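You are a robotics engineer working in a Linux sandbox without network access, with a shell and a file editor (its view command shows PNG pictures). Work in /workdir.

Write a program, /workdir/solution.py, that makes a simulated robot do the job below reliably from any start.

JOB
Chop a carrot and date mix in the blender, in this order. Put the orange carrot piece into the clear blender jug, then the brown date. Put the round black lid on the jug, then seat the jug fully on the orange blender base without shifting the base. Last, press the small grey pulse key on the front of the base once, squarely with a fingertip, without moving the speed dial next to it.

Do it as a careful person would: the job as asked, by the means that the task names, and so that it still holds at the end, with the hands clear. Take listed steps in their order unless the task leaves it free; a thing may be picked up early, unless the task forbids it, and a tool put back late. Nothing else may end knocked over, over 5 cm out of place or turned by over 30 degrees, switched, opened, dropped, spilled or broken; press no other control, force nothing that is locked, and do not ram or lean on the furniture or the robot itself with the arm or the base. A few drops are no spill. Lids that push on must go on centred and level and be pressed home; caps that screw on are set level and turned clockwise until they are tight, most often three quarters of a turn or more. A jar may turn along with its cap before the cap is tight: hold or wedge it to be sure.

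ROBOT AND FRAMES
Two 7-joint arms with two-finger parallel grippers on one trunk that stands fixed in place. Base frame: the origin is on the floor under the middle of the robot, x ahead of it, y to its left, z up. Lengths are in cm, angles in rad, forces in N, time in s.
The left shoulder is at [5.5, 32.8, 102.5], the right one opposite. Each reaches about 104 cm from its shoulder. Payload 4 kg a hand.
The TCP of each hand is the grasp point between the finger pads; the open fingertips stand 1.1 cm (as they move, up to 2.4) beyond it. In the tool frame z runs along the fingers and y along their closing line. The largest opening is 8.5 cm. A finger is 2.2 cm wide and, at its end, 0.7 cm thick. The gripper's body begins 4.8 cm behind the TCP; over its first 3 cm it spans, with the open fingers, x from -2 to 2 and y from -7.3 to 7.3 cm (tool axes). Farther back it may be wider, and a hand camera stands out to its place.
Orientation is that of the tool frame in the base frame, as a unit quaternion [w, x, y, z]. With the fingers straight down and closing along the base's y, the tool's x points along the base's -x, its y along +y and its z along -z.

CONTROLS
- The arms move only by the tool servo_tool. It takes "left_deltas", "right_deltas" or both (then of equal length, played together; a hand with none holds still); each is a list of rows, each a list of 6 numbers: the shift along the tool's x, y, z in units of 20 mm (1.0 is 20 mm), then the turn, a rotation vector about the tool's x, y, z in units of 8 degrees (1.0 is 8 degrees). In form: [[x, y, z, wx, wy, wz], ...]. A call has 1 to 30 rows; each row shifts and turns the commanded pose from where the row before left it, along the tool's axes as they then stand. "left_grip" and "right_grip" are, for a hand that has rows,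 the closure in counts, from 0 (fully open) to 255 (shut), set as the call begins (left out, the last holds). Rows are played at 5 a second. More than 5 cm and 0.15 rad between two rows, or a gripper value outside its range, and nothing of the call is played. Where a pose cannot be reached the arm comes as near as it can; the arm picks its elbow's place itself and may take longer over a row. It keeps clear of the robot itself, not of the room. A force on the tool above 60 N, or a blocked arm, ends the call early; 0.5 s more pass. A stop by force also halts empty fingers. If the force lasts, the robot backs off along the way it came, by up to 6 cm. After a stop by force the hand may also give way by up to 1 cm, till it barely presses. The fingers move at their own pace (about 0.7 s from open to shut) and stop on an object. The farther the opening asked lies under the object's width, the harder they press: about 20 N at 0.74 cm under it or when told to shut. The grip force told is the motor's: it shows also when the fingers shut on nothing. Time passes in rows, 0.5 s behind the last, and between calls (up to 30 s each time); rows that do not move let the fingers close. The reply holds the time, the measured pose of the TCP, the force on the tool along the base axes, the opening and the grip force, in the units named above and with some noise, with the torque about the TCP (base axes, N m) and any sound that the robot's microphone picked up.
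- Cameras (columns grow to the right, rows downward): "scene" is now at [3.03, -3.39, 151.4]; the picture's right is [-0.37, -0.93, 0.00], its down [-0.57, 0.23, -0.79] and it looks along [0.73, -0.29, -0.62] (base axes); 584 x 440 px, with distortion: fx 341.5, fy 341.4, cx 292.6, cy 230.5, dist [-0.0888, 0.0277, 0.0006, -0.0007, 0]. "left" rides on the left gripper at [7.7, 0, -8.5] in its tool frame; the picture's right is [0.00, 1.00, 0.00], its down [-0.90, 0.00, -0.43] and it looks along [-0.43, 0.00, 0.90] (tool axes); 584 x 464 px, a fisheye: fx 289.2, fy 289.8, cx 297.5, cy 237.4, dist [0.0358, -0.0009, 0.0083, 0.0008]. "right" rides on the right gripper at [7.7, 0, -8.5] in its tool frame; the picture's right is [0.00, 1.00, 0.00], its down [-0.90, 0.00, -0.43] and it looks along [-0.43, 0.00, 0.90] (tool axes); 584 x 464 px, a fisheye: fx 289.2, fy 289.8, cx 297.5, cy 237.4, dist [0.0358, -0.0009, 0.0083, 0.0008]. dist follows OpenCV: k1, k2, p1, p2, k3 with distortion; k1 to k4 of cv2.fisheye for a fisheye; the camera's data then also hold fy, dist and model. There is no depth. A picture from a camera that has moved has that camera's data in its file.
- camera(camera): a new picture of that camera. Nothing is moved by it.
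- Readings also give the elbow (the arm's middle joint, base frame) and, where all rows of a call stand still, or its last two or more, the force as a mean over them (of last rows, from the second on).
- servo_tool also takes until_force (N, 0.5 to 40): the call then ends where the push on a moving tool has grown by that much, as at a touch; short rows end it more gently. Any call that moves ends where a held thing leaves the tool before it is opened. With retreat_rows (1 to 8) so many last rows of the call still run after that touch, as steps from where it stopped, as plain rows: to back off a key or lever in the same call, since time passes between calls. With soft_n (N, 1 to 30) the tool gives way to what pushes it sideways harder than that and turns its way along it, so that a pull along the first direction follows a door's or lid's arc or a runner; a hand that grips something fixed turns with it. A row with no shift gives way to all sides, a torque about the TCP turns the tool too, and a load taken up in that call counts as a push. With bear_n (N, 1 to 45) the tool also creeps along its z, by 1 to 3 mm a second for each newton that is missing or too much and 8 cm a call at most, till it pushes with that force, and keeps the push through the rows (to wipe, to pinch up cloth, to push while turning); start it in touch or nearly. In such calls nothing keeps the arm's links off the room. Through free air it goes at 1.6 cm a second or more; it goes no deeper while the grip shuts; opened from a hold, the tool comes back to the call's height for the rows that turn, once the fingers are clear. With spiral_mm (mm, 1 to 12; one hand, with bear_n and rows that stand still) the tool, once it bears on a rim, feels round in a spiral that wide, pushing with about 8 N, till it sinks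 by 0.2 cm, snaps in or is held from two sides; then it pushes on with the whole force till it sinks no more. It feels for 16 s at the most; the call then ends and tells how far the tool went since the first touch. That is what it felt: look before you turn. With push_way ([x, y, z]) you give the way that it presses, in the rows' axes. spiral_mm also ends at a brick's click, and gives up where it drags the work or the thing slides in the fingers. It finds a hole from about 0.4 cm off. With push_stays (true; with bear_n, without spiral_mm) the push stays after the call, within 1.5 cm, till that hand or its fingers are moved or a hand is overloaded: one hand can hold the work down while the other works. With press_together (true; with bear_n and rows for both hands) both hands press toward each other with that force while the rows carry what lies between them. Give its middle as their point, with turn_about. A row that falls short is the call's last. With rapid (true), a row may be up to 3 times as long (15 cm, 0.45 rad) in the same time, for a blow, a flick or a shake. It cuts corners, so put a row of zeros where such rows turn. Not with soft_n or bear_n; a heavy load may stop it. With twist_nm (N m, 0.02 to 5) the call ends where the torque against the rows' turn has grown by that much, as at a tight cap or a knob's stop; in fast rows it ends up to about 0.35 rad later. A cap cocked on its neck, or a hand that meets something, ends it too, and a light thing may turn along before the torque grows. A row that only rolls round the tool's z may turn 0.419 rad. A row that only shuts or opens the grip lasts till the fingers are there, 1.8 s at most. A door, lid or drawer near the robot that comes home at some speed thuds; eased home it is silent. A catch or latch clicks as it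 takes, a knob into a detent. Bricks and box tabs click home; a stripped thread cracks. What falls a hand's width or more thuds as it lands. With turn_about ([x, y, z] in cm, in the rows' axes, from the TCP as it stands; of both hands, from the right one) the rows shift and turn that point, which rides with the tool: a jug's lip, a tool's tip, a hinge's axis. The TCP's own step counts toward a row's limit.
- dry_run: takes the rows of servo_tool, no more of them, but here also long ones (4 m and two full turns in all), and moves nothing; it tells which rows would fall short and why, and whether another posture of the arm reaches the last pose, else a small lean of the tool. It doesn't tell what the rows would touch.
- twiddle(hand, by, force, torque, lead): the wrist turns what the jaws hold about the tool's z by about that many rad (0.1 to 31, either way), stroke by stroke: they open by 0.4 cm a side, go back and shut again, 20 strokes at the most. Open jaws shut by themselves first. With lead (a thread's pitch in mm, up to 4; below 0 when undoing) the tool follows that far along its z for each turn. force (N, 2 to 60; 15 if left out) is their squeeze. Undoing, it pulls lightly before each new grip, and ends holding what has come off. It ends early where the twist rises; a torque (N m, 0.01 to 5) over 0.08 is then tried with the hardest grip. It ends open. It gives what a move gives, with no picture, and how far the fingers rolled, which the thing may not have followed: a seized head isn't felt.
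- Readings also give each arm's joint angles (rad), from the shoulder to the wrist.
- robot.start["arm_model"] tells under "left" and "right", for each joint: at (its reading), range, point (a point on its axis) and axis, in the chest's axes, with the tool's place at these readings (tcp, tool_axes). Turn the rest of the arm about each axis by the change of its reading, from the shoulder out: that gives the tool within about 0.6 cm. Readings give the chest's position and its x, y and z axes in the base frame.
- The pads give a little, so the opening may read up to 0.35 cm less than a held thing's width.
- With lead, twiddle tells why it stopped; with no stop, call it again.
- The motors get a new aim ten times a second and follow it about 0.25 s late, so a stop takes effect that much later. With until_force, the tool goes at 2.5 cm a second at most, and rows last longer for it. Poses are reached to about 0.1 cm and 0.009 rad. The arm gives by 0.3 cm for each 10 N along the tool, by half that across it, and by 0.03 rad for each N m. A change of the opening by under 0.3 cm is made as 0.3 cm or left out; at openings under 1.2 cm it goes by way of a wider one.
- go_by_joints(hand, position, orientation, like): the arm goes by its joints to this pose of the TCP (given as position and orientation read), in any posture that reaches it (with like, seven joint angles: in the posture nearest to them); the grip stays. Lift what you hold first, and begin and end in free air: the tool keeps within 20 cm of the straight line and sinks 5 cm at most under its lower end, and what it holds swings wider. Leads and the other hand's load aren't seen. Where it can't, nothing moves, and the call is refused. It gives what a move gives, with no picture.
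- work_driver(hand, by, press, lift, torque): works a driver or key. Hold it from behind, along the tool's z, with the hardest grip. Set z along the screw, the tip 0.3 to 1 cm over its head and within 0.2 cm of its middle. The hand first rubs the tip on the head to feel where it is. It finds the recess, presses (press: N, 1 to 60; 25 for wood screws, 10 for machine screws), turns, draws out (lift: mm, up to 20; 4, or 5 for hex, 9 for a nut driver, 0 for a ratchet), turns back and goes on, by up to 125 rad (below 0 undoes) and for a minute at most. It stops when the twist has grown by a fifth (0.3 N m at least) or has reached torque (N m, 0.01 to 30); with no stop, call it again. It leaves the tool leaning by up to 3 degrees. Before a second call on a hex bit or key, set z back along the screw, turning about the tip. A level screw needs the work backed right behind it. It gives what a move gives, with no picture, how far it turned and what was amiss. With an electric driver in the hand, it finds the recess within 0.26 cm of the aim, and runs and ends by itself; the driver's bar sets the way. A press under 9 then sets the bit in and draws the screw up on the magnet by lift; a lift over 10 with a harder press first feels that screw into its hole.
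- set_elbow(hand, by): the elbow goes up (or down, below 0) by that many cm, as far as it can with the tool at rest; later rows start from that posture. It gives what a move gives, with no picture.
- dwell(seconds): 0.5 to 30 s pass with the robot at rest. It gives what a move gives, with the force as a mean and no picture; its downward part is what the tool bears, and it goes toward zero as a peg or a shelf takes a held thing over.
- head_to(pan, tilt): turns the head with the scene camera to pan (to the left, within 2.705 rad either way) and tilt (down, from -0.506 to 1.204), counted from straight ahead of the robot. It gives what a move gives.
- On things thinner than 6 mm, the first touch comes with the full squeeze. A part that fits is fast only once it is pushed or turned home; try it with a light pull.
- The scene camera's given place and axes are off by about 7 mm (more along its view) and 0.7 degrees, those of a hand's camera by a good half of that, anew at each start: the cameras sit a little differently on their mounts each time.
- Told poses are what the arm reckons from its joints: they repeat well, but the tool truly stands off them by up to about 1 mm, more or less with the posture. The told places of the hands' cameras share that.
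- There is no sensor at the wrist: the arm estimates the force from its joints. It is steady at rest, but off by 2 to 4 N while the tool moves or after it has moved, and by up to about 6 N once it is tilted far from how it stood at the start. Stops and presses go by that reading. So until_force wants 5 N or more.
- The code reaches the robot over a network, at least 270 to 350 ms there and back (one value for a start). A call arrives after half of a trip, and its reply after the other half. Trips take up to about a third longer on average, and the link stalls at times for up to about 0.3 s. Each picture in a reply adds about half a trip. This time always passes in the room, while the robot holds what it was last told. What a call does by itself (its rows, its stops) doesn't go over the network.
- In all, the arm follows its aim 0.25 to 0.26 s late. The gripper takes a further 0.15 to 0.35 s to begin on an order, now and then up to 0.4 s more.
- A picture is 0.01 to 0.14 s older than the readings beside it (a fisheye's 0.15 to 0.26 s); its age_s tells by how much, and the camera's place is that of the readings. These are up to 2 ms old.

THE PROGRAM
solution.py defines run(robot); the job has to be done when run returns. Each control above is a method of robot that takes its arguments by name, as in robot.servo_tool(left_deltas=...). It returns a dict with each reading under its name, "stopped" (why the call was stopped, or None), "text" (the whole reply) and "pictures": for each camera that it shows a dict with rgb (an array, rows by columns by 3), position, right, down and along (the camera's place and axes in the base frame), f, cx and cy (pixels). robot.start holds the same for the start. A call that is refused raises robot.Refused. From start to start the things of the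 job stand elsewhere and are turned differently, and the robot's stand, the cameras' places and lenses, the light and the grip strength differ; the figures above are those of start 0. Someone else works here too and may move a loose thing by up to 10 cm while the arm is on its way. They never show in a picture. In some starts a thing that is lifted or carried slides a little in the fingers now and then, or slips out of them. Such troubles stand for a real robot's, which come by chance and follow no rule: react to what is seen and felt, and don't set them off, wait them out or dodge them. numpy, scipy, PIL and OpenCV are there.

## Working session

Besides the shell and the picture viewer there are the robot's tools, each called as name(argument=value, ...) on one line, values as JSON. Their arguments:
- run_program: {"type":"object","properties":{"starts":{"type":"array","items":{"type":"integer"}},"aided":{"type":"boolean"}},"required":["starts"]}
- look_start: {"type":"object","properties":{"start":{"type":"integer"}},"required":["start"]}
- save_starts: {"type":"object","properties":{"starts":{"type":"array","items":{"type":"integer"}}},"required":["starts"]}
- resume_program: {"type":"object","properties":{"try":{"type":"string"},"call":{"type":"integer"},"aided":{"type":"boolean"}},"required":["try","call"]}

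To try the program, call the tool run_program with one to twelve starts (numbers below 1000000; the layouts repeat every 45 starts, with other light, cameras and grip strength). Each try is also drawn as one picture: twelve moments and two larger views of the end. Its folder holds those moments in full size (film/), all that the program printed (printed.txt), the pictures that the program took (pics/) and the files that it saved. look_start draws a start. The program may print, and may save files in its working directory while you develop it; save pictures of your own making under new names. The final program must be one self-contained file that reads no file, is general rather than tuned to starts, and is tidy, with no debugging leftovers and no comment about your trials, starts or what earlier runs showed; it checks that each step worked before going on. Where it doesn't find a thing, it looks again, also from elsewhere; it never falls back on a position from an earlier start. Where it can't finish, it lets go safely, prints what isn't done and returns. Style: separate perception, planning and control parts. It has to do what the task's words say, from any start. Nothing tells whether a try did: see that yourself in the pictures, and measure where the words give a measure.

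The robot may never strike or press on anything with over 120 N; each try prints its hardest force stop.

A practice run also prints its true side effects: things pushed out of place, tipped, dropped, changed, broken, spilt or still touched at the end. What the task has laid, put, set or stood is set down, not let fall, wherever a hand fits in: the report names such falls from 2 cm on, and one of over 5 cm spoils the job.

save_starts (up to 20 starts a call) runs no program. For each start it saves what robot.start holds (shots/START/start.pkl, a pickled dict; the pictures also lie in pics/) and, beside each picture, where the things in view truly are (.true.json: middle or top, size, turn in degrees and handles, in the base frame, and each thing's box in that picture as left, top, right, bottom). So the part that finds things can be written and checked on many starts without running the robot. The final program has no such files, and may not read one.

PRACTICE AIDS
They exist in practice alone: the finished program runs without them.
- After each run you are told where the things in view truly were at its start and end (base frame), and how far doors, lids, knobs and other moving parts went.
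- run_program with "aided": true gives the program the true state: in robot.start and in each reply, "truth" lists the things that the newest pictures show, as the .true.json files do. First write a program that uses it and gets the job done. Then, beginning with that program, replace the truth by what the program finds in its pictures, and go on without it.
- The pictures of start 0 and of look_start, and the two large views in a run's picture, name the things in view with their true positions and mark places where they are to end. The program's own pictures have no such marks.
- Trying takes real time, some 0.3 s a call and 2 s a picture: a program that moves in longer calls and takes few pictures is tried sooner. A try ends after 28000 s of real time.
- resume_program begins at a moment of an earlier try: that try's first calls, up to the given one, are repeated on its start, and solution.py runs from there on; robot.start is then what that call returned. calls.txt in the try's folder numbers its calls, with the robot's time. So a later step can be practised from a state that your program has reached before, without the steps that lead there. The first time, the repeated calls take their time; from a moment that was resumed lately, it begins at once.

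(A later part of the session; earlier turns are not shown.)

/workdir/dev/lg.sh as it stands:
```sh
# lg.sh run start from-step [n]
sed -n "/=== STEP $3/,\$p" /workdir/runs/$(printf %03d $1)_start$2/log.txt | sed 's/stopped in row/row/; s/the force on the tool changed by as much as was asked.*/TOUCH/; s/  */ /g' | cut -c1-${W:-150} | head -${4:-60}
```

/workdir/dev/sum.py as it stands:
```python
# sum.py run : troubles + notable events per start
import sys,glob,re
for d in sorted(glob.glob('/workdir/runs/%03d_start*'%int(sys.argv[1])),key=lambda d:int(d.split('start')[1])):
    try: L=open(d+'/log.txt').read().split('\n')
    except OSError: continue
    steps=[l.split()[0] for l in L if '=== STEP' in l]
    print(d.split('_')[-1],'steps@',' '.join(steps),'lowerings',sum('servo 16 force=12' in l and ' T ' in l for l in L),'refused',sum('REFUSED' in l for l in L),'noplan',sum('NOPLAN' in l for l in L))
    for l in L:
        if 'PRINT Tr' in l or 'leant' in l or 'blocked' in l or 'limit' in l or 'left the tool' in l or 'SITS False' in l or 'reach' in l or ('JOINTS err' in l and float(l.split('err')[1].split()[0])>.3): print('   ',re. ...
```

run_program(starts=[1,19,10,31,43,26,35,3,5,7,9,27], aided=true)

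```text
start 1: the program ran to its end; ended at 338 s after 120 calls; force stops 0; side effects: none; picture: runs/026_start1/film.png
truly, at the start (base frame, cm): carrot piece middle [61.1, -1.4, 86.3], turned 175.0 degrees; blender jar middle [57.4, -49.5, 97.5], turned 130.0 degrees; date middle [66.8, 8.9, 85.8], turned 158.0 degrees; blender lid middle [60.0, -18.9, 87.5], turned 83.0 degrees; blender pulse key middle [65.3, -73.7, 96.4], slid to -0.0 (shut 0.0, open 0.4); blender speed dial middle [65.2, -67.5, 95.7], turned to 0.0 degrees (shut 0.0, open 100.0); blender beater middle [59.1, -48.1, 88.0], turned to -0.0 degrees (shut 0.0, open 360.0); faceted water tumbler middle [76.2, 35.4, 93.8], turned 175.0 degrees; juicer switch middle [73.4, -45.5, 91.5], turned to -0.0 degrees (shut 0.0, open 44.0)
truly, at the end (base frame, cm): carrot piece middle [78.6, -72.2, 105.0], turned 146.0 degrees; blender jar middle [74.0, -71.4, 114.0], turned 106.0 degrees; date middle [78.6, -67.7, 104.4], turned -57.0 degrees; blender lid middle [76.3, -70.7, 127.8], turned 48.0 degrees; blender jar mouth top [76.2, -70.8, 126.5], turned 106.0 degrees; blender pulse key middle [65.3, -73.7, 96.4], slid to -0.0 (shut 0.0, open 0.4); blender speed dial middle [65.2, -67.5, 95.7], turned to 0.0 degrees (shut 0.0, open 100.0); juicer switch middle [73.4, -45.5, 91.5], turned to -0.0 degrees (shut 0.0, open 44.0); centrifugal juicer middle [79.9, -37.6, 102.9], turned -95.0 degrees; blender beater middle [76.2, -70.8, 104.5], turned to -28.9 degrees (shut 0.0, open 360.0); steel table spoon middle [79.4, -17.8, 94.1], turned 67.0 degrees; blender middle [76.0, -70.7, 93.9], turned -95.0 degrees; steel table spoon middle [76.2, -12.5, 94.1], turned -5.0 degrees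; centrifugal juicer plug middle [99.7, -29.8, 114.0], turned -95.0 degrees; steel table spoon middle [85.4, -16.4, 94.0], turned 139.0 degrees; faceted water tumbler middle [76.2, 35.4, 93.8], turned 175.0 degrees
truly, parts that move: blender pulse key slides from 0 (shut) to 4 (open) mm: -0 at the start, -0 to 2.5 on the way, -0 at the end; blender speed dial turns from 0 (shut) to 100 (open) degrees: 0 at the start, 0 to 0 on the way, 0 at the end; blender beater turns from 0 (shut) to 360 (open) degrees: -0 at the start, -35.2 to -0 on the way, -28.9 at the end; juicer switch turns from 0 (shut) to 44 (open) degrees: -0 at the start, -0 to -0 on the way, -0 at the end
Done.
t 338 real 838 cpu 29 pics 36

start 19: the program ran to its end; ended at 355 s after 126 calls; force stops 0; side effects: none; picture: runs/026_start19/film.png
truly, at the start (base frame, cm): carrot piece middle [56.9, 5.7, 86.3], turned 178.0 degrees; blender jar middle [55.7, -42.6, 97.5], turned 133.0 degrees; date middle [67.3, 1.3, 85.8], turned 38.0 degrees; blender lid middle [56.3, -16.9, 87.5], turned 92.0 degrees; blender jar mouth top [57.4, -41.1, 109.9], turned 133.0 degrees; blender pulse key middle [64.9, -66.4, 96.4], slid to -0.0 (shut 0.0, open 0.4); blender speed dial middle [64.5, -60.2, 95.7], turned to 0.0 degrees (shut 0.0, open 100.0); blender beater middle [57.4, -41.1, 88.0], turned to -0.0 degrees (shut 0.0, open 360.0); juicer switch middle [71.5, -37.8, 91.5], turned to -0.0 degrees (shut 0.0, open 44.0); centrifugal juicer middle [77.5, -29.6, 102.9], turned -92.0 degrees; steel table spoon middle [76.0, -9.8, 94.1], turned 70.0 degrees; faceted water tumbler middle [69.9, 43.2, 93.8], turned 178.0 degrees; steel table spoon middle [72.5, -4.6, 94.1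], turned -2.0 degrees; blender middle [75.4, -62.8, 93.9], turned -92.0 degrees; faceted water tumbler middle [72.5, 52.8, 93.8], turned 178.0 degrees; steel table spoon middle [81.9, -8.1, 94.0], turned 142.0 degrees
truly, at the end (base frame, cm): carrot piece middle [77.5, -62.4, 105.2], turned -23.0 degrees; blender jar middle [73.3, -63.3, 114.0], turned 111.0 degrees; date middle [78.8, -64.4, 104.1], turned -116.0 degrees; blender lid middle [75.5, -62.4, 127.9], turned 60.0 degrees; blender pulse key middle [64.9, -66.4, 96.4], slid to -0.0 (shut 0.0, open 0.4); blender speed dial middle [64.5, -60.2, 95.7], turned to 0.0 degrees (shut 0.0, open 100.0); blender beater middle [75.4, -62.5, 104.5], turned to 7873.4 degrees (shut 0.0, open 360.0); juicer switch middle [71.5, -37.8, 91.5], turned to -0.0 degrees (shut 0.0, open 44.0); blender middle [75.4, -62.8, 93.9], turned -92.0 degrees; faceted water tumbler middle [69.9, 43.2, 93.8], turned 178.0 degrees; centrifugal juicer middle [77.5, -29.6, 102.9], turned -92.0 degrees; small pail middle [67.7, -83.5, 103.0], turned 178.0 degrees; 10 litre water bottle middle [24.4, -77.8, 108.0], turned 178.0 degrees; faceted water tumbler middle [72.5, 52.8, 93.8], turned 178.0 degrees; faceted water tumbler middle [78.2, 37.7, 93.8], turned 178.0 degrees
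truly, parts that move: blender pulse key slides from 0 (shut) to 4 (open) mm: -0 at the start, -0 to 2.5 on the way, -0 at the end; blender speed dial turns from 0 (shut) to 100 (open) degrees: 0 at the start, 0 to 0 on the way, 0 at the end; blender beater turns from 0 (shut) to 360 (open) degrees: -0 at the start, -1.5 to 7873.4 on the way, 7873.4 at the end; juicer switch turns from 0 (shut) to 44 (open) degrees: -0 at the start, -0 to -0 on the way, -0 at the end; tin low cupboard door turns from 0 (shut) to 100 (open) degrees: 0 at the start, 0 to 0 on the way, 0 at the end
Done.
t 354 real 906 cpu 36 pics 37

start 10: the program ran to its end; ended at 296 s after 112 calls; force stops 0; side effects: none; picture: runs/026_start10/film.png
truly, at the start (base frame, cm): carrot piece middle [59.7, 6.9, 86.3], turned -179.0 degrees; blender jar middle [61.1, -41.4, 97.5], turned 136.0 degrees; date middle [70.2, 11.1, 85.8], turned -71.0 degrees; blender lid middle [62.4, -17.8, 87.5], turned -179.0 degrees; blender jar mouth top [62.6, -39.8, 109.9], turned 136.0 degrees; blender drive top [81.9, -60.5, 101.5], turned -89.0 degrees; blender beater middle [62.6, -39.8, 88.0], turned to -0.0 degrees (shut 0.0, open 360.0); faceted water tumbler middle [70.8, 45.0, 93.8], turned -179.0 degrees; 20 litre water bottle middle [10.4, -67.4, 111.0], turned -179.0 degrees; juicer switch middle [76.6, -35.7, 91.5], turned to -0.0 degrees (shut 0.0, open 44.0)
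truly, at the end (base frame, cm): carrot piece middle [80.0, -60.7, 105.4], turned 37.0 degrees; blender jar middle [80.4, -62.2, 114.0], turned 138.0 degrees; date middle [79.2, -63.2, 103.9], turned -45.0 degrees; blender lid middle [81.9, -60.5, 127.8], turned -170.0 degrees; blender drive top [81.9, -60.5, 101.5], turned -89.0 degrees; blender pulse key middle [71.4, -64.7, 96.4], slid to -0.0 (shut 0.0, open 0.4); blender speed dial middle [70.7, -58.5, 95.7], turned to 0.0 degrees (shut 0.0, open 100.0); blender beater middle [81.9, -60.5, 104.5], turned to 12911.5 degrees (shut 0.0, open 360.0); juicer switch middle [76.6, -35.7, 91.5], turned to -0.0 degrees (shut 0.0, open 44.0); centrifugal juicer middle [82.2, -27.2, 102.9], turned -89.0 degrees; blender middle [81.8, -60.5, 93.9], turned -89.0 degrees; centrifugal juicer plug middle [101.1, -17.3, 114.0], turned -89.0 degrees; faceted water tumbler middle [70.8, 45.0, 93.8], turned -179.0 degrees; steel table spoon middle [79.6, -7.6, 94.1], turned 73.0 degrees; steel table spoon middle [75.8, -2.6, 94.1], turned 1.0 degrees; steel table spoon middle [85.4, -5.5, 94.0], turned 145.0 degrees
truly, parts that move: blender beater turns from 0 (shut) to 360 (open) degrees: -0 at the start, -52.5 to 12911.5 on the way, 12911.5 at the end; juicer switch turns from 0 (shut) to 44 (open) degrees: -0 at the start, -0 to -0 on the way, -0 at the end; blender speed dial turns from 0 (shut) to 100 (open) degrees: 0 at the start, 0 to 0 on the way, 0 at the end; blender pulse key slides from 0 (shut) to 4 (open) mm: -0 at the start, -0 to 2.4 on the way, -0 at the end; tin low cupboard door turns from 0 (shut) to 100 (open) degrees: 0 at the start, 0 to 0 on the way, 0 at the end
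Trouble: the lid slipped out of the fingers.
Done.
t 296 real 712 cpu 28 pics 30

start 31: the program ran to its end; ended at 278 s after 105 calls; force stops 0; side effects: none; picture: runs/026_start31/film.png
truly, at the start (base frame, cm): carrot piece middle [57.2, 11.8, 86.3], turned -173.0 degrees; blender jar middle [63.5, -36.0, 97.5], turned 142.0 degrees; date middle [67.1, 14.4, 85.8], turned 80.0 degrees; blender lid middle [62.4, -12.4, 87.5], turned -173.0 degrees; blender jar mouth top [64.9, -34.3, 109.9], turned 142.0 degrees; blender drive top [86.2, -52.9, 101.5], turned -83.0 degrees; blender speed dial middle [74.9, -52.0, 95.7], turned to 0.0 degrees (shut 0.0, open 100.0); faceted water tumbler middle [64.3, 50.9, 93.8], turned -173.0 degrees; blender beater middle [64.9, -34.3, 88.0], turned to -0.0 degrees (shut 0.0, open 360.0); 20 litre water bottle middle [15.9, -67.1, 111.0], turned -173.0 degrees; faceted water tumbler middle [73.4, 46.8, 93.8], turned -173.0 degrees; 10 litre water bottle middle [38.0, -75.6, 108.0], turned -173.0 degrees; faceted water tumbler middle [65.4, 60.9, 93.8], turned -173.0 degrees
truly, at the end (base frame, cm): carrot piece middle [83.5, -51.6, 105.8], turned -144.0 degrees; blender jar middle [84.7, -54.9, 114.0], turned 143.0 degrees; date middle [82.9, -55.1, 104.2], turned 136.0 degrees; blender lid middle [86.0, -53.0, 127.8], turned 175.0 degrees; blender drive top [86.2, -52.9, 101.5], turned -83.0 degrees; blender pulse key middle [76.2, -58.1, 96.4], slid to -0.0 (shut 0.0, open 0.4); blender speed dial middle [74.9, -52.0, 95.7], turned to 0.0 degrees (shut 0.0, open 100.0); blender beater middle [86.1, -53.1, 104.5], turned to 7001.5 degrees (shut 0.0, open 360.0); 10 litre water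 bottle middle [38.0, -75.6, 108.0], turned -173.0 degrees; faceted water tumbler middle [64.3, 50.9, 93.8], turned -173.0 degrees; small pail middle [81.7, -74.6, 103.0], turned -173.0 degrees; blender middle [86.1, -52.9, 93.9], turned -83.0 degrees; juicer switch middle [78.4, -28.8, 91.5], turned to -0.0 degrees (shut 0.0, open 44.0); faceted water tumbler middle [73.4, 46.8, 93.8], turned -173.0 degrees; faceted water tumbler middle [65.4, 60.9, 93.8], turned -173.0 degrees; milk powder tin middle [81.7, -74.6, 90.7], turned -123.0 degrees
truly, parts that move: blender speed dial turns from 0 (shut) to 100 (open) degrees: 0 at the start, 0 to 0 on the way, 0 at the end; blender beater turns from 0 (shut) to 360 (open) degrees: -0 at the start, -73.9 to 7001.5 on the way, 7001.5 at the end; juicer switch turns from 0 (shut) to 44 (open) degrees: -0 at the start, -0 to -0 on the way, -0 at the end; blender pulse key slides from 0 (shut) to 4 (open) mm: -0 at the start, -0 to 2.4 on the way, -0 at the end
Trouble: the fingers missed the lid.
Done.
t 278 real 697 cpu 31 pics 30

start 43: the program ran to its end; ended at 293 s after 109 calls; force stops 0; side effects: none; picture: runs/026_start43/film.png
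truly, at the start (base frame, cm): carrot piece middle [60.6, 9.5, 86.3], turned -178.0 degrees; blender jar middle [63.2, -38.7, 97.5], turned 137.0 degrees; date middle [79.6, 13.5, 85.8], turned 160.0 degrees; blender lid middle [63.9, -15.0, 87.5], turned -178.0 degrees; blender jar mouth top [64.7, -37.0, 109.9], turned 137.0 degrees; blender drive top [84.5, -57.3, 101.5], turned -88.0 degrees; blender speed dial middle [73.3, -55.5, 95.7], turned to 0.0 degrees (shut 0.0, open 100.0); blender beater middle [64.7, -37.0, 88.0], turned to -0.0 degrees (shut 0.0, open 360.0); faceted water tumbler middle [70.6, 48.0, 93.8], turned -178.0 degrees; 20 litre water bottle middle [13.3, -66.0, 111.0], turned -178.0 degrees; 10 litre water bottle middle [34.7, -76.2, 108.0], turned -178.0 degrees
truly, at the end (base frame, cm): carrot piece middle [84.2, -54.6, 105.0], turned -80.0 degrees; blender jar middle [83.0, -59.1, 114.0], turned 138.0 degrees; date middle [85.4, -59.6, 104.1], turned 131.0 degrees; blender lid middle [84.5, -57.3, 127.8], turned 169.0 degrees; blender drive top [84.5, -57.3, 101.5], turned -88.0 degrees; blender pulse key middle [74.2, -61.7, 96.4], slid to -0.0 (shut 0.0, open 0.4); blender speed dial middle [73.3, -55.5, 95.7], turned to 0.0 degrees (shut 0.0, open 100.0); blender beater middle [84.5, -57.4, 104.5], turned to 79.5 degrees (shut 0.0, open 360.0); 10 litre water bottle middle [34.7, -76.2, 108.0], turned -178.0 degrees; small pail middle [78.3, -78.5, 103.0], turned -178.0 degrees; steel table spoon middle [76.9, 0.5, 94.1], turned 2.0 degrees; blender middle [84.4, -57.3, 93.9], turned -88.0 degrees; steel table spoon middle [80.5, 5.6, 94.1], turned -70.0 degrees; milk powder tin middle [78.3, -78.5, 90.7], turned -128.0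 degrees; steel table spoon middle [80.9, -4.4, 94.1], turned 74.0 degrees; juicer switch middle [78.6, -32.6, 91.5], turned to -0.0 degrees (shut 0.0, open 44.0)
truly, parts that move: blender speed dial turns from 0 (shut) to 100 (open) degrees: 0 at the start, 0 to 0 on the way, 0 at the end; blender beater turns from 0 (shut) to 360 (open) degrees: -0 at the start, -0 to 82.1 on the way, 79.5 at the end; tin low cupboard door turns from 0 (shut) to 100 (open) degrees: 0 at the start, 0 to 0 on the way, 0 at the end; juicer switch turns from 0 (shut) to 44 (open) degrees: -0 at the start, -0 to -0 on the way, -0 at the end; blender pulse key slides from 0 (shut) to 4 (open) mm: -0 at the start, -0 to 3.3 on the way, -0 at the end
Done.
t 292 real 732 cpu 27 pics 32

start 26: the program ran to its end; ended at 340 s after 124 calls; force stops 0; side effects: none; picture: runs/026_start26/film.png
truly, at the start (base frame, cm): carrot piece middle [51.1, -37.5, 86.3], turned 139.0 degrees; blender jar middle [20.1, -74.5, 97.5], turned 94.0 degrees; date middle [58.2, -43.9, 85.8], turned -136.0 degrees; blender lid middle [36.8, -57.7, 87.5], turned 139.0 degrees; blender jar mouth top [22.4, -74.3, 109.9], turned 94.0 degrees; blender drive top [23.0, -102.6, 101.5], turned -131.0 degrees; blender speed dial middle [16.0, -93.7, 95.7], turned to 0.0 degrees (shut 0.0, open 100.0); steel table spoon middle [56.9, -55.3, 94.1], turned -41.0 degrees; steel table spoon middle [63.0, -53.9, 94.1], turned -113.0 degrees; steel table spoon middle [56.5, -61.5, 94.1], turned 31.0 degrees; steel table spoon middle [66.1, -59.2, 94.0], turned 175.0 degrees; cutlery basket middle [61.0, -58.8, 91.5], turned 139.0 degrees; steel table spoon middle [62.1, -63.8, 94.0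], turned 103.0 degrees; faceted water tumbler middle [87.8, -25.8, 93.8], turned 139.0 degrees; faceted water tumbler middle [84.7, -16.3, 93.8], turned 139.0 degrees
truly, at the end (base frame, cm): carrot piece middle [22.1, -100.3, 105.0], turned -62.0 degrees; blender jar middle [21.0, -101.7, 114.0], turned 66.0 degrees; date middle [26.5, -104.6, 104.0], turned 65.0 degrees; blender lid middle [23.2, -102.8, 127.8], turned 112.0 degrees; blender drive top [23.0, -102.6, 101.5], turned -131.0 degrees; blender pulse key middle [12.5, -98.8, 96.4], slid to -0.0 (shut 0.0, open 0.4); blender speed dial middle [16.0, -93.7, 95.7], turned to 0.0 degrees (shut 0.0, open 100.0); blender middle [22.9, -102.6, 93.9], turned -131.0 degrees; small pail middle [4.0, -113.9, 103.0], turned 139.0 degrees; juicer switch middle [35.5, -80.6, 91.5], turned to -0.0 degrees (shut 0.0, open 44.0); 10 litre water bottle middle [-26.3, -82.5, 108.0], turned 139.0 degrees; centrifugal juicer middle [45.3, -77.9, 102.9], turned -131.0 degrees
truly, parts that move: blender speed dial turns from 0 (shut) to 100 (open) degrees: 0 at the start, 0 to 0 on the way, 0 at the end; tin low cupboard door turns from 0 (shut) to 100 (open) degrees: 0 at the start, 0 to 0 on the way, 0 at the end; juicer switch turns from 0 (shut) to 44 (open) degrees: -0 at the start, -0 to -0 on the way, -0 at the end; blender beater turns from 0 (shut) to 360 (open) degrees: -0 at the start, -108.6 to 12575.8 on the way, 12575.8 at the end; blender pulse key slides from 0 (shut) to 4 (open) mm: -0 at the start, -0 to 2.7 on the way, -0 at the end
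Trouble: the lid slipped out of the fingers.
Done.
t 339 real 816 cpu 30 pics 32

start 35: the program ran to its end; ended at 265 s after 103 calls; force stops 0; side effects: none; picture: runs/026_start35/film.png
truly, at the start (base frame, cm): carrot piece middle [27.2, 49.5, 86.3], turned -128.0 degrees; blender jar middle [65.6, 20.2, 97.5], turned -173.0 degrees; date middle [25.5, 56.5, 85.8], turned -130.0 degrees; blender lid middle [48.0, 36.1, 87.5], turned -128.0 degrees; blender jar mouth top [65.3, 22.4, 109.9], turned -173.0 degrees; blender drive top [93.6, 24.4, 101.5], turned -38.0 degrees; blender pulse key middle [90.2, 13.7, 96.4], slid to -0.0 (shut 0.0, open 0.4); blender speed dial middle [85.0, 17.0, 95.7], turned to 0.0 degrees (shut 0.0, open 100.0); 20 litre water bottle middle [54.1, -35.5, 111.0], turned -128.0 degrees; dish liquid bottle middle [38.8, -45.1, 102.9], turned -98.0 degrees; steel table spoon middle [44.7, 56.0, 94.1], turned 52.0 degrees; steel table spoon middle [50.9, 55.9, 94.1], turned 124.0 degrees; steel table spoon middle [43.1, 62.1, 94.1], turned -20.0 degrees; steel table spoon middle [53.0, 61.7, 94.0], turned -164.0 degrees; cutlery basket middle [48.0, 60.3, 91.5], turned -128.0 degrees; centrifugal juicer middle [67.8, 45.5, 102.9], turned -38.0 degrees
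truly, at the end (base frame, cm): carrot piece middle [95.2, 22.7, 105.0], turned -63.0 degrees; blender jar middle [92.7, 22.4, 114.0], turned 166.0 degrees; date middle [89.4, 24.5, 104.1], turned -89.0 degrees; blender lid middle [93.3, 24.7, 127.9], turned -159.0 degrees; blender drive top [93.6, 24.4, 101.5], turned -38.0 degrees; blender pulse key middle [90.2, 13.7, 96.4], slid to -0.0 (shut 0.0, open 0.4); blender speed dial middle [85.0, 17.0, 95.7], turned to 0.0 degrees (shut 0.0, open 100.0); 20 litre water bottle middle [54.1, -35.5, 111.0], turned -128.0 degrees; dish liquid bottle middle [38.8, -45.1, 102.9], turned -98.0 degrees; blender beater middle [93.3, 24.6, 104.5], turned to 12630.3 degrees (shut 0.0, open 360.0); juicer switch middle [71.0, 35.8, 91.5], turned to -0.0 degrees (shut 0.0, open 44.0); 10 litre water bottle middle [75.7, -25.8, 108.0], turned -128.0 degrees; blender middle [93.5, 24.3, 93.9], turned -38.0 degrees; small pail middle [105.7, 5.9, 103.0], turned -128.0 degrees; centrifugal juicer middle [67.8, 45.5, 102.9], turned -38.0 degrees; milk powder tin middle [105.7, 5.9, 90.7], turned -78.0 degrees
truly, parts that move: blender pulse key slides from 0 (shut) to 4 (open) mm: -0 at the start, -0 to 2.5 on the way, -0 at the end; blender speed dial turns from 0 (shut) to 100 (open) degrees: 0 at the start, 0 to 0 on the way, 0 at the end; blender beater turns from 0 (shut) to 360 (open) degrees: -0 at the start, -1.3 to 12630.3 on the way, 12630.3 at the end; juicer switch turns from 0 (shut) to 44 (open) degrees: -0 at the start, -0 to -0 on the way, -0 at the end
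Done.
t 264 real 669 cpu 21 pics 29

start 3: the program ran to its end; ended at 350 s after 127 calls; force stops 0; side effects: none; picture: runs/026_start3/film.png
truly, at the start (base frame, cm): carrot piece middle [58.8, 0.4, 86.3], turned 176.0 degrees; blender jar middle [56.0, -47.8, 97.5], turned 131.0 degrees; date middle [56.0, 11.5, 85.8], turned 20.0 degrees; blender lid middle [59.4, -24.4, 87.5], turned 176.0 degrees; blender drive top [75.1, -68.7, 101.5], turned -94.0 degrees; blender pulse key middle [64.4, -71.9, 96.4], slid to -0.0 (shut 0.0, open 0.4); blender speed dial middle [64.2, -65.7, 95.7], turned to 0.0 degrees (shut 0.0, open 100.0); blender beater middle [57.7, -46.3, 88.0], turned to -0.0 degrees (shut 0.0, open 360.0); juicer switch middle [72.0, -43.5, 91.5], turned to -0.0 degrees (shut 0.0, open 44.0); centrifugal juicer middle [78.3, -35.5, 102.9], turned -94.0 degrees; steel table spoon middle [77.4, -15.7, 94.1], turned 68.0 degrees; steel table spoon middle [74.1, -10.4, 94.1], turned -4.0 degrees; faceted water tumbler middle [73.1, 37.4, 93.8], turned 176.0 degrees; steel table spoon middle [83.4, -14.2, 94.0], turned 140.0 degrees; steel table spoon middle [78.2, -5.7, 94.1], turned -76.0 degrees; cutlery basket middle [79.4, -10.8, 91.5], turned 176.0 degrees
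truly, at the end (base frame, cm): carrot piece middle [75.7, -66.6, 105.8], turned 163.0 degrees; blender jar middle [72.7, -69.3, 114.0], turned 110.0 degrees; date middle [78.3, -67.0, 104.5], turned 113.0 degrees; blender lid middle [74.9, -68.4, 127.8], turned 144.0 degrees; blender jar mouth top [74.8, -68.5, 126.5], turned 110.0 degrees; blender drive top [75.1, -68.7, 101.5], turned -94.0 degrees; blender pulse key middle [64.4, -71.9, 96.4], slid to -0.0 (shut 0.0, open 0.4); blender speed dial middle [64.2, -65.7, 95.7], turned to 0.0 degrees (shut 0.0, open 100.0); blender beater middle [74.8, -68.5, 104.5], turned to 7827.3 degrees (shut 0.0, open 360.0); juicer switch middle [72.0, -43.5, 91.5], turned to -0.0 degrees (shut 0.0, open 44.0); blender middle [75.0, -68.7, 93.9], turned -94.0 degrees; 10 litre water bottle middle [23.5, -81.9, 108.0], turned 176.0 degrees; faceted water tumbler middle [73.1, 37.4, 93.8], turned 176.0 degrees; centrifugal juicer middle [78.3, -35.5, 102.9], turned -94.0 degrees; small pail middle [66.6, -89.1, 103.0], turned 176.0 degrees; faceted water tumbler middle [76.1, 47.0, 93.8], turned 176.0 degrees
truly, parts that move: blender pulse key slides from 0 (shut) to 4 (open) mm: -0 at the start, -0 to 2.4 on the way, -0 at the end; blender speed dial turns from 0 (shut) to 100 (open) degrees: 0 at the start, 0 to 0 on the way, 0 at the end; blender beater turns from 0 (shut) to 360 (open) degrees: -0 at the start, -41.3 to 7827.3 on the way, 7827.3 at the end; juicer switch turns from 0 (shut) to 44 (open) degrees: -0 at the start, -0 to -0 on the way, -0 at the end; tin low cupboard door turns from 0 (shut) to 100 (open) degrees: 0 at the start, 0 to 0 on the way, 0 at the end
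Trouble: the fingers missed the lid.
Done.
t 349 real 845 cpu 28 pics 36

start 5: the program ran to its end; ended at 347 s after 131 calls; force stops 0; side effects: none; picture: runs/026_start5/film.png
truly, at the start (base frame, cm): carrot piece middle [56.5, 5.7, 86.3], turned 178.0 degrees; blender jar middle [56.0, -42.5, 97.5], turned 133.0 degrees; date middle [66.6, 6.9, 85.8], turned 2.0 degrees; blender lid middle [58.2, -19.0, 87.5], turned 178.0 degrees; blender jar mouth top [57.6, -41.0, 109.9], turned 133.0 degrees; blender drive top [76.1, -62.5, 101.5], turned -92.0 degrees; blender beater middle [57.6, -41.0, 88.0], turned to -0.0 degrees (shut 0.0, open 360.0); faceted water tumbler middle [69.0, 43.4, 93.8], turned 178.0 degrees; juicer switch middle [71.7, -37.5, 91.5], turned to -0.0 degrees (shut 0.0, open 44.0); faceted water tumbler middle [71.6, 53.1, 93.8], turned 178.0 degrees; faceted water tumbler middle [77.5, 38.1, 93.8], turned 178.0 degrees
truly, at the end (base frame, cm): carrot piece middle [74.2, -64.6, 105.0], turned 41.0 degrees; blender jar middle [74.0, -63.4, 114.0], turned 110.0 degrees; date middle [77.9, -66.1, 104.5], turned -144.0 degrees; blender lid middle [76.3, -62.5, 127.9], turned 157.0 degrees; blender drive top [76.1, -62.5, 101.5], turned -92.0 degrees; blender pulse key middle [65.5, -66.2, 96.4], slid to -0.0 (shut 0.0, open 0.4); blender speed dial middle [65.0, -60.0, 95.7], turned to 0.0 degrees (shut 0.0, open 100.0); blender beater middle [76.1, -62.7, 104.5], turned to 12458.7 degrees (shut 0.0, open 360.0); small pail middle [68.5, -83.3, 103.0], turned 178.0 degrees; 10 litre water bottle middle [25.1, -78.1, 108.0], turned 178.0 degrees; blender middle [76.0, -62.5, 93.9], turned -92.0 degrees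; faceted water tumbler middle [69.0, 43.4, 93.8], turned 178.0 degrees; milk powder tin middle [68.5, -83.3, 90.7], turned -132.0 degrees; faceted water tumbler middle [71.6, 53.1, 93.8], turned 178.0 degrees; juicer switch middle [71.7, -37.5, 91.5], turned to -0.0 degrees (shut 0.0, open 44.0); faceted water tumbler middle [77.5, 38.1, 93.8], turned 178.0 degrees
truly, parts that move: blender beater turns from 0 (shut) to 360 (open) degrees: -0 at the start, -0 to 12458.7 on the way, 12458.7 at the end; juicer switch turns from 0 (shut) to 44 (open) degrees: -0 at the start, -0 to -0 on the way, -0 at the end; blender speed dial turns from 0 (shut) to 100 (open) degrees: 0 at the start, 0 to 0 on the way, 0 at the end; blender pulse key slides from 0 (shut) to 4 (open) mm: -0 at the start, -0 to 2.6 on the way, -0 at the end; tin low cupboard door turns from 0 (shut) to 100 (open) degrees: 0 at the start, 0 to 0 on the way, 0 at the end; end high cupboard door turns from 0 (shut) to 100 (open) degrees: 0 at the start, 0 to 0 on the way, 0 at the end
Done.
t 346 real 841 cpu 32 pics 35

start 7: the program ran to its end; ended at 332 s after 129 calls; force stops 0; side effects: none; picture: runs/026_start7/film.png
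truly, at the start (base frame, cm): carrot piece middle [58.0, 9.1, 86.3], turned -178.0 degrees; blender jar middle [60.5, -39.2, 97.5], turned 137.0 degrees; date middle [66.8, 2.7, 85.8], turned 133.0 degrees; blender lid middle [61.3, -15.5, 87.5], turned -178.0 degrees; blender jar mouth top [62.1, -37.5, 109.9], turned 137.0 degrees; blender drive top [81.9, -57.8, 101.5], turned -88.0 degrees; blender beater middle [62.1, -37.5, 88.0], turned to -0.0 degrees (shut 0.0, open 360.0); faceted water tumbler middle [68.1, 47.5, 93.8], turned -178.0 degrees; 20 litre water bottle middle [10.6, -66.4, 111.0], turned -178.0 degrees; juicer switch middle [75.9, -33.1, 91.5], turned to -0.0 degrees (shut 0.0, open 44.0); faceted water tumbler middle [70.0, 57.3, 93.8], turned -178.0 degrees; 10 litre water bottle middle [32.0, -76.6, 108.0], turned -178.0 degrees; faceted water tumbler middle [76.8, 42.6, 93.8], turned -178.0 degrees
truly, at the end (base frame, cm): carrot piece middle [84.5, -57.8, 105.0], turned -3.0 degrees; blender jar middle [80.3, -59.5, 114.0], turned 140.0 degrees; date middle [79.9, -55.4, 104.2], turned 43.0 degrees; blender lid middle [81.9, -57.7, 127.8], turned -171.0 degrees; blender drive top [81.9, -57.8, 101.5], turned -88.0 degrees; blender pulse key middle [71.5, -62.2, 96.4], slid to -0.0 (shut 0.0, open 0.4); blender speed dial middle [70.7, -56.0, 95.7], turned to 0.0 degrees (shut 0.0, open 100.0); blender beater middle [81.8, -57.8, 104.5], turned to 868.5 degrees (shut 0.0, open 360.0); 10 litre water bottle middle [32.0, -76.6, 108.0], turned -178.0 degrees; small pail middle [75.6, -79.0, 103.0], turned -178.0 degrees; blender middle [81.8, -57.8, 93.9], turned -88.0 degrees; faceted water tumbler middle [68.1, 47.5, 93.8], turned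 -178.0 degrees; milk powder tin middle [75.6, -79.0, 90.7], turned -128.0 degrees; juicer switch middle [75.9, -33.1, 91.5], turned to -0.0 degrees (shut 0.0, open 44.0); faceted water tumbler middle [70.0, 57.3, 93.8], turned -178.0 degrees; faceted water tumbler middle [76.8, 42.6, 93.8], turned -178.0 degrees
truly, parts that move: blender beater turns from 0 (shut) to 360 (open) degrees: -0 at the start, -0 to 870.5 on the way, 868.5 at the end; juicer switch turns from 0 (shut) to 44 (open) degrees: -0 at the start, -0 to -0 on the way, -0 at the end; blender speed dial turns from 0 (shut) to 100 (open) degrees: 0 at the start, 0 to 0 on the way, 0 at the end; blender pulse key slides from 0 (shut) to 4 (open) mm: -0 at the start, -0 to 3.1 on the way, -0 at the end; tin low cupboard door turns from 0 (shut) to 100 (open) degrees: 0 at the start, 0 to 0 on the way, 0 at the end
Trouble: the fingers missed the lid.
Done.
t 332 real 849 cpu 34 pics 35

start 9: the program ran to its end; ended at 312 s after 116 calls; force stops 0; side effects: none; picture: runs/026_start9/film.png
truly, at the start (base frame, cm): carrot piece middle [55.9, 1.4, 86.3], turned -179.0 degrees; blender jar middle [57.5, -46.9, 97.5], turned 136.0 degrees; date middle [62.9, 0.0, 85.8], turned -73.0 degrees; blender lid middle [58.7, -23.3, 87.5], turned -179.0 degrees; faceted water tumbler middle [66.7, 39.6, 93.8], turned -179.0 degrees; blender beater middle [59.1, -45.3, 88.0], turned to -0.0 degrees (shut 0.0, open 360.0); faceted water tumbler middle [68.8, 49.4, 93.8], turned -179.0 degrees; faceted water tumbler middle [75.4, 34.6, 93.8], turned -179.0 degrees; juicer switch middle [73.0, -41.2, 91.5], turned to -0.0 degrees (shut 0.0, open 44.0)
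truly, at the end (base frame, cm): carrot piece middle [80.4, -67.7, 105.0], turned 148.0 degrees; blender jar middle [76.2, -67.0, 114.0], turned 111.0 degrees; date middle [77.8, -63.3, 104.5], turned -153.0 degrees; blender lid middle [78.5, -66.2, 127.8], turned 162.0 degrees; blender drive top [78.5, -65.9, 101.5], turned -89.0 degrees; blender pulse key middle [68.1, -70.1, 96.4], slid to -0.0 (shut 0.0, open 0.4); blender speed dial middle [67.3, -63.9, 95.7], turned to 0.0 degrees (shut 0.0, open 100.0); blender beater middle [78.3, -66.1, 104.5], turned to -34.7 degrees (shut 0.0, open 360.0); small pail middle [71.9, -87.0, 103.0], turned -179.0 degrees; faceted water tumbler middle [66.7, 39.6, 93.8], turned -179.0 degrees; 10 litre water bottle middle [28.3, -83.8, 108.0], turned -179.0 degrees; blender middle [78.4, -65.9, 93.9], turned -89.0 degrees; faceted water tumbler middle [68.8, 49.4, 93.8], turned -179.0 degrees; milk powder tin middle [71.9, -87.0, 90.7], turned -129.0 degrees; faceted water tumbler middle [75.4, 34.6, 93.8], turned -179.0 degrees; juicer switch middle [73.0, -41.2, 91.5], turned to -0.0 degrees (shut 0.0, open 44.0)
truly, parts that move: blender beater turns from 0 (shut) to 360 (open) degrees: -0 at the start, -37.2 to -0 on the way, -34.7 at the end; juicer switch turns from 0 (shut) to 44 (open) degrees: -0 at the start, -0 to -0 on the way, -0 at the end; blender pulse key slides from 0 (shut) to 4 (open) mm: -0 at the start, -0 to 2.4 on the way, -0 at the end; blender speed dial turns from 0 (shut) to 100 (open) degrees: 0 at the start, 0 to 0 on the way, 0 at the end; tin low cupboard door turns from 0 (shut) to 100 (open) degrees: 0 at the start, 0 to 0 on the way, 0 at the end
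Done.
t 311 real 790 cpu 29 pics 31

start 27: the program ran to its end; ended at 271 s after 98 calls; force stops 0; side effects: none; picture: runs/026_start27/film.png
truly, at the start (base frame, cm): carrot piece middle [34.9, 43.6, 86.3], turned -138.0 degrees; blender jar middle [67.9, 8.4, 97.5], turned 177.0 degrees; date middle [42.8, 47.5, 85.8], turned -160.0 degrees; blender lid middle [53.2, 26.9, 87.5], turned -138.0 degrees; blender jar mouth top [68.0, 10.6, 109.9], turned 177.0 degrees; blender drive top [96.2, 7.9, 101.5], turned -48.0 degrees; blender pulse key middle [91.2, -2.1, 96.4], slid to -0.0 (shut 0.0, open 0.4); blender speed dial middle [86.5, 2.0, 95.7], turned to 0.0 degrees (shut 0.0, open 100.0); steel table spoon middle [53.2, 47.2, 94.1], turned 42.0 degrees; steel table spoon middle [59.4, 46.0, 94.1], turned 114.0 degrees; 20 litre water bottle middle [47.4, -44.7, 111.0], turned -138.0 degrees; steel table spoon middle [52.6, 53.4, 94.1], turned -30.0 degrees; steel table spoon middle [62.3, 51.3, 94.0], turned -174.0 degrees; 10 litre water bottle middle [70.3, -38.7, 108.0], turned -138.0 degrees; cutlery basket middle [57.2, 50.8, 91.5], turned -138.0 degrees; steel table spoon middle [58.3, 55.8, 94.0], turned -102.0 degrees
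truly, at the end (base frame, cm): carrot piece middle [94.1, 5.7, 105.0], turned -135.0 degrees; blender jar middle [95.0, 5.7, 114.0], turned 151.0 degrees; date middle [98.1, 8.9, 104.2], turned -32.0 degrees; blender lid middle [96.1, 7.7, 127.8], turned -169.0 degrees; blender jar mouth top [96.1, 7.7, 126.5], turned 151.0 degrees; blender drive top [96.2, 7.9, 101.5], turned -48.0 degrees; blender pulse key middle [91.2, -2.1, 96.4], slid to -0.0 (shut 0.0, open 0.4); blender speed dial middle [86.5, 2.0, 95.7], turned to 0.0 degrees (shut 0.0, open 100.0); blender beater middle [96.1, 7.7, 104.5], turned to 11.9 degrees (shut 0.0, open 360.0); 10 litre water bottle middle [70.3, -38.7, 108.0], turned -138.0 degrees; blender middle [96.2, 7.8, 93.9], turned -48.0 degrees; small pail middle [105.2, -12.4, 103.0], turned -138.0 degrees; juicer switch middle [75.8, 22.9, 91.5], turned to -0.0 degrees (shut 0.0, open 44.0); centrifugal juicer middle [74.3, 33.0, 102.9], turned -48.0 degrees; milk powder tin middle [105.2, -12.4, 90.7], turned -88.0 degrees
truly, parts that move: blender pulse key slides from 0 (shut) to 4 (open) mm: -0 at the start, -0 to 2.3 on the way, -0 at the end; blender speed dial turns from 0 (shut) to 100 (open) degrees: 0 at the start, 0 to 0 on the way, 0 at the end; blender beater turns from 0 (shut) to 360 (open) degrees: -0 at the start, -8.6 to 12.8 on the way, 11.9 at the end; juicer switch turns from 0 (shut) to 44 (open) degrees: -0 at the start, -0 to -0 on the way, -0 at the end
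Done.
t 270 real 691 cpu 28 pics 29
```

```bash
cd /workdir; cp -r src /workdir/dev/src_026; python dev/sum.py 26; W=130 sh dev/lg.sh 26 31 put_lid_on 24;  W=130 sh dev/lg.sh 26 3 put_lid_on 22
```

```text
start1 steps@ 0 11 52 106 158 290 329 lowerings 1 refused 0 noplan 0
start3 steps@ 0 5 43 95 174 307 341 lowerings 1 refused 0 noplan 0
     121 PRINT Trouble: the fingers missed the lid.
start5 steps@ 0 15 53 115 164 300 336 lowerings 1 refused 3 noplan 0
start7 steps@ 0 16 64 118 190 279 322 lowerings 1 refused 3 noplan 0
     139 PRINT Trouble: the fingers missed the lid.
start9 steps@ 0 16 54 102 149 267 302 lowerings 1 refused 2 noplan 0
start10 steps@ 0 13 56 95 165 252 288 lowerings 1 refused 0 noplan 0
     121 R servo 10 [-20.6 46.5 22.3] F [ 0.9 -1.3 -0.9] w 0.23 !! heard: thud stopped in row 5 (right hand): the held thing left the tool; the commanded pose is now the measured one
     121 PRINT Trouble: the lid slipped out of the fingers.
start19 steps@ 0 6 57 124 173 306 347 lowerings 1 refused 0 noplan 0
start26 steps@ 0 6 48 102 169 300 332 lowerings 1 refused 0 noplan 0
     124 R servo 14 [-18.4 43.3 21.4] F [-0.3 0. 0.1] w 0.44 !! stopped in row 5 (right hand): the held thing left the tool; the commanded pose is now the measured one
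     124 PRINT Trouble: the lid slipped out of the fingers.
start27 steps@ 0 5 42 92 134 229 262 lowerings 1 refused 0 noplan 0
start31 steps@ 0 7 44 85 151 242 272 lowerings 1 refused 0 noplan 0
     105 PRINT Trouble: the fingers missed the lid.
     253 R servo 19 [-20.3 -3.4 11.6] F [0.3 0.5 2.4] w 0.0 !! the right upper arm leant on something, up to 8 N
start35 steps@ 0 5 45 84 133 228 259 lowerings 1 refused 0 noplan 0
start43 steps@ 0 7 51 107 161 248 282 lowerings 1 refused 0 noplan 0
 85 === STEP put_lid_on
 85 plan R cost 0.30 (0.23) lead 3 route None yaw -6 pitch 72 [ 0.72 0.51 0.45 1.49 -0.14 0.89 -0.28]
 90 R servo 17 [-21. 43.5 13.1] F [-0.5 -1.6 1.6] w 2.71
 93 R servo 7 _grip=0 [-21. 43.5 13.1] F [-0.3 -1.7 1.7] w 8.52
 93 PIC 12 right eye [-16.5 42.7 23.1]
 93 see 12 r jug s0.61 n71 nohandle err [-0.12 -0.12 0.04] 0deg
 93 see 12 r lid s0.88 n48 err [-0.1 -0.06 0.17]
 99 R servo 17 force=8.0 [-18.6 43. 5.5] F [0.1 0. 3. ] w 8.52
 102 R servo 7 _grip=255 [-18.6 43. 5.6] F [-0.2 -0.1 0.8] w 0.0
 105 R servo 7 _grip=0 [-18.6 43. 5.6] F [-0.1 -0.2 0.9] w 8.52
 105 PRINT Trouble: the fingers missed the lid.
 108 R servo 7 [-21.1 43.4 13.1] F [0.9 0.6 0.3] w 8.52
 108 plan R cost 0.24 (0.23) lead 1 route None yaw -6 pitch 72 [ 0.72 0.51 0.46 1.49 -0.14 0.89 -0.27]
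 109 R servo 2 [-21. 43.3 13.1] F [-0.1 0.8 0.8] w 8.52
 109 PIC 13 right eye [-16.5 42.5 23.1]
 109 see 13 r jug s0.59 n71 nohandle err [-0.08 -0.15 0.02] 0deg
 109 see 13 r lid s0.83 n48 err [-0.06 -0.05 0.05]
 109 plan R cost 0.60 (0.53) lead 1 route None yaw -6 pitch 50 [ 0.8 0.43 0.57 1.92 -0.04 0.18 -0.31]
 113 R servo 5 [-18.9 37.3 11.7] F [-1. 1.5 0.8] w 8.52
 113 PIC 14 right eye [-18.3 37. 22.7]
 113 see 14 r jug s0.57 n62 nohandle err [-0.12 -0.16 -0.01] 0deg
 113 see 14 r lid s0.78 n48 err [-0.08 -0.06 0.02]
 119 R servo 18 force=8.0 [-13.8 36.6 5.5] F [ 0.2 -0.8 1.2] w 8.52
 122 R servo 7 _grip=255 [-13.7 36.5 5.7] F [-1.5 -1.5 3.2] w 5.88
 95 === STEP put_lid_on
 95 plan R cost 0.31 (0.21) lead 3 route None yaw -16 pitch 72 [ 0.13 0.4 -0.22 1.64 0.37 0.89 -0.88]
 107 R servo 30 [-21. 43.7 18.9] F [1.3 1.3 0.1] w 8.53
 109 R servo 3 [-21. 43.6 13. ] F [ 2.7 -0.3 0.2] w 8.53
 109 PIC 16 right eye [-16.6 42.6 23.9]
 109 see 16 r jug s0.72 n72 nohandle err [ 0.02 -0.08 -0.14] -0deg
 109 see 16 r lid s0.91 n48 err [-0.07 0.05 0.1 ]
 114 R servo 18 force=8.0 [-18.7 43.1 5.5] F [2.1 1.6 0.2] w 8.53
 117 R servo 7 _grip=255 [-18.7 43.1 5.5] F [2. 1.6 0.1] w 0.0
 121 R servo 7 _grip=0 [-18.7 43.1 5.5] F [2. 1.6 0.2] w 8.53
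 121 PRINT Trouble: the fingers missed the lid.
 123 R servo 7 [-21. 43.8 13. ] F [1.5 0.6 0.8] w 8.53
 123 plan R cost 0.21 (0.21) lead 1 route None yaw -16 pitch 72 [ 0.14 0.4 -0.22 1.64 0.36 0.89 -0.88]
 125 R servo 2 [-21. 43.7 13. ] F [1.2 0.8 0.9] w 8.53
 125 PIC 17 right eye [-16.6 42.7 23.9]
 125 see 17 r jug s0.71 n72 nohandle err [ 0.02 0.01 -0.11] -0deg
 125 see 17 r lid s0.83 n41 err [-0.05 0.09 -0.05]
 125 plan R cost 0.33 (0.29) lead 1 route None yaw -16 pitch 59 [ 0.52 0.41 -0.11 1.73 0.68 0.8 -1.39]
 128 R servo 5 [-22.6 53.2 12.4] F [ 0.8 2.4 -1.4] w 8.53
 128 PIC 18 right eye [-20.5 52.7 24. ]
 128 see 18 r jug s0.61 n51 nohandle err [-0.01 0.06 0.11] -0deg
 128 see 18 r lid s1.00 n48 err [-0.09 0.09 -0.02]
```

```bash
cd /workdir && for s in 1 43 27 10; do echo == $s; W=130 sh dev/lg.sh 26 $s pulse 40 | grep -E "servo [3-9] |click" | tail -n 11 | head -n 10; done
```

```text
== 1
 295 R servo 7 _grip=255 [-19.4 8.8 42.1] F [-0.2 0.7 -1. ] w 0.0
 307 R servo 4 [-20.2 -3.5 11.6] F [ 1.9 -1.1 -1.3] w 0.0
 317 R servo 3 [-13.7 -3.5 11.5] F [0.3 0.5 0.2] w 0.0
 318 R servo 3 [-13.5 -3.4 11.5] F [0.6 0.4 0.2] w 0.0
 320 R servo 3 [-13.4 -3.4 11.5] F [ 0.4 0.1 -0.5] w 0.0
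 321 R servo 3 [-13.3 -3.4 11.5] F [-0.5 0.9 -0.6] w 0.0
 323 R servo 3 [-13.2 -3.4 11.6] F [-0.9 1.5 -0.6] w 0.0
 324 R servo 3 [-13.1 -3.4 11.6] F [-1.8 1.6 -0.7] w 0.0 !! heard: click
 327 R servo 7 [-14.2 -3.4 11.6] F [ 1.6 -0.1 -0.6] w 0.0
 329 R servo 5 [-20.2 -3.4 11.5] F [ 2.1 0.7 -2.2] w 0.0
== 43
 252 R servo 7 _grip=255 [-18. 11.3 42.2] F [-0.5 -0.1 0.1] w 0.0
 269 R servo 3 [-13.7 -3.5 11.8] F [-3. 1.9 0.7] w 0.0
 271 R servo 3 [-13.5 -3.5 11.8] F [-3.6 1.9 0.9] w 0.0
 272 R servo 3 [-13.4 -3.5 11.8] F [-3.6 1.6 0.9] w 0.0
 274 R servo 3 [-13.3 -3.4 11.8] F [-5.1 1.5 1.2] w 0.0
 275 R servo 3 [-13.2 -3.4 11.8] F [-6.6 2.8 0.6] w 0.0
 277 R servo 3 [-13.2 -3.4 11.8] F [-6.9 2.6 0.6] w 0.0
 278 R servo 3 [-13. -3.5 11.8] F [-7.4 2.6 0.7] w 0.0 !! heard: click
 280 R servo 7 [-14.1 -3.5 11.8] F [-2.7 1.8 1.1] w 0.0
 282 R servo 6 [-20.1 -3.3 11.7] F [-2. 0.3 3.1] w 0.0
== 27
 234 R servo 7 _grip=255 [-53.2 17. 46.8] F [ 1.8 -0.5 -0.8] w 0.0
 250 R servo 3 [-13.7 -3.4 11.7] F [ 2.6 0.5 -0.4] w 0.0
 252 R servo 3 [-13.6 -3.4 11.7] F [ 3.2 1.1 -2. ] w 0.0
 253 R servo 3 [-13.5 -3.4 11.7] F [ 4. 1.1 -2.1] w 0.0
 255 R servo 3 [-13.4 -3.4 11.7] F [ 3.1 -0.7 -1.3] w 0.0
 256 R servo 3 [-13.3 -3.4 11.7] F [ 1.2 -0.3 -1.7] w 0.0
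 258 R servo 3 [-13.2 -3.4 11.7] F [-0.5 -0.7 -1.9] w 0.0 !! heard: click
 260 R servo 7 [-14.3 -3.4 11.7] F [ 3.5 -1. -1.2] w 0.0
 262 R servo 5 [-20.2 -3.3 11.8] F [ 4.4 1.2 -0.4] w 0.0
 270 R servo 7 _grip=0 [-28.4 6.5 30.1] F [ 4. 0.2 -1.1] w 8.52
== 10
 266 R servo 4 [-20.2 -3.5 11.5] F [ 0.4 -3.2 -1.3] w 0.0
 275 R servo 3 [-13.7 -3.4 11.6] F [-0.4 -1.4 -0.9] w 0.0
 277 R servo 3 [-13.6 -3.5 11.5] F [-0.1 -1.9 -1.4] w 0.0
 278 R servo 3 [-13.4 -3.4 11.5] F [-0.1 -3. -2.3] w 0.0
 280 R servo 3 [-13.3 -3.4 11.5] F [-0.2 -2.7 -1.3] w 0.0
 281 R servo 3 [-13.2 -3.4 11.5] F [-1.6 -3. -1.6] w 0.0
 282 R servo 3 [-13.1 -3.4 11.5] F [-2.8 -2.4 -1.6] w 0.0
 284 R servo 3 [-13.1 -3.4 11.5] F [-2.6 -1.8 -2.9] w 0.0 !! heard: click
 286 R servo 7 [-14.1 -3.5 11.5] F [ 1.2 -1. -1.8] w 0.0
 288 R servo 6 [-20.2 -3.5 11.5] F [ 0. -1.8 -3.2] w 0.0
```

```bash
cd /workdir && tail -n 16 runs/026_start1/calls.txt | cut -c1-260; cat dev/mk.sh; W=200 sh dev/lg.sh 26 31 pulse 12
```

```text
105 304.8 s go_by_joints
106 307.3 s servo_tool
107 307.7 s camera
108 311.3 s servo_tool
109 311.8 s camera
110 315.3 s servo_tool
111 316.8 s servo_tool
112 318.4 s servo_tool
113 319.8 s servo_tool
114 321.3 s servo_tool
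115 323.0 s servo_tool
116 324.4 s servo_tool
117 326.7 s servo_tool
118 328.7 s servo_tool
119 334.9 s servo_tool
120 338.2 s servo_tool
cd /workdir/dev; cat ../src/a_head.py ../src/c_plan.py room0.py arm0.py ctl0.py $1 > ../solution.py
 242 === STEP pulse
 247 R servo 7 _grip=255 [-17.2 12.7 42.3] F [ 0.1 -1.1 0.6] w 0.0
 247 plan R cost 1.27 (1.06) lead 3 route None yaw -12 pitch 0 [-0.56 0.92 0.11 2.11 0.52 -1.52 -0.14]
 253 R servo 19 [-20.3 -3.4 11.6] F [0.3 0.5 2.4] w 0.0 !! the right upper arm leant on something, up to 8 N
 253 PIC 28 right eye [-28.2 -1.8 19.2]
 253 see 28 r base s0.96 n112 err [ 0.06 -0.08 -0.04] -0deg
 253 see 28 r jug s0.86 n81 nohandle err [-0.41 -0.43 -0.11] 0deg tilt 1.2/0
 256 R servo 11 [-15.8 -3.5 11.5] F [-0.3 -0.5 2.1] w 0.0
 256 PIC 29 right eye [-23.6 -1.8 19. ]
 256 see 29 r base s0.90 n96 err [ 0.07 0.14 -0.14] 1deg
 256 see 29 r jug s0.86 n77 nohandle err [-2.15 0.41 -0.19] 0deg tilt 1.2/0
 260 R servo 11 [-13.6 -3.4 11.4] F [ 1.8 -0.3 2.3] w 0.0
```

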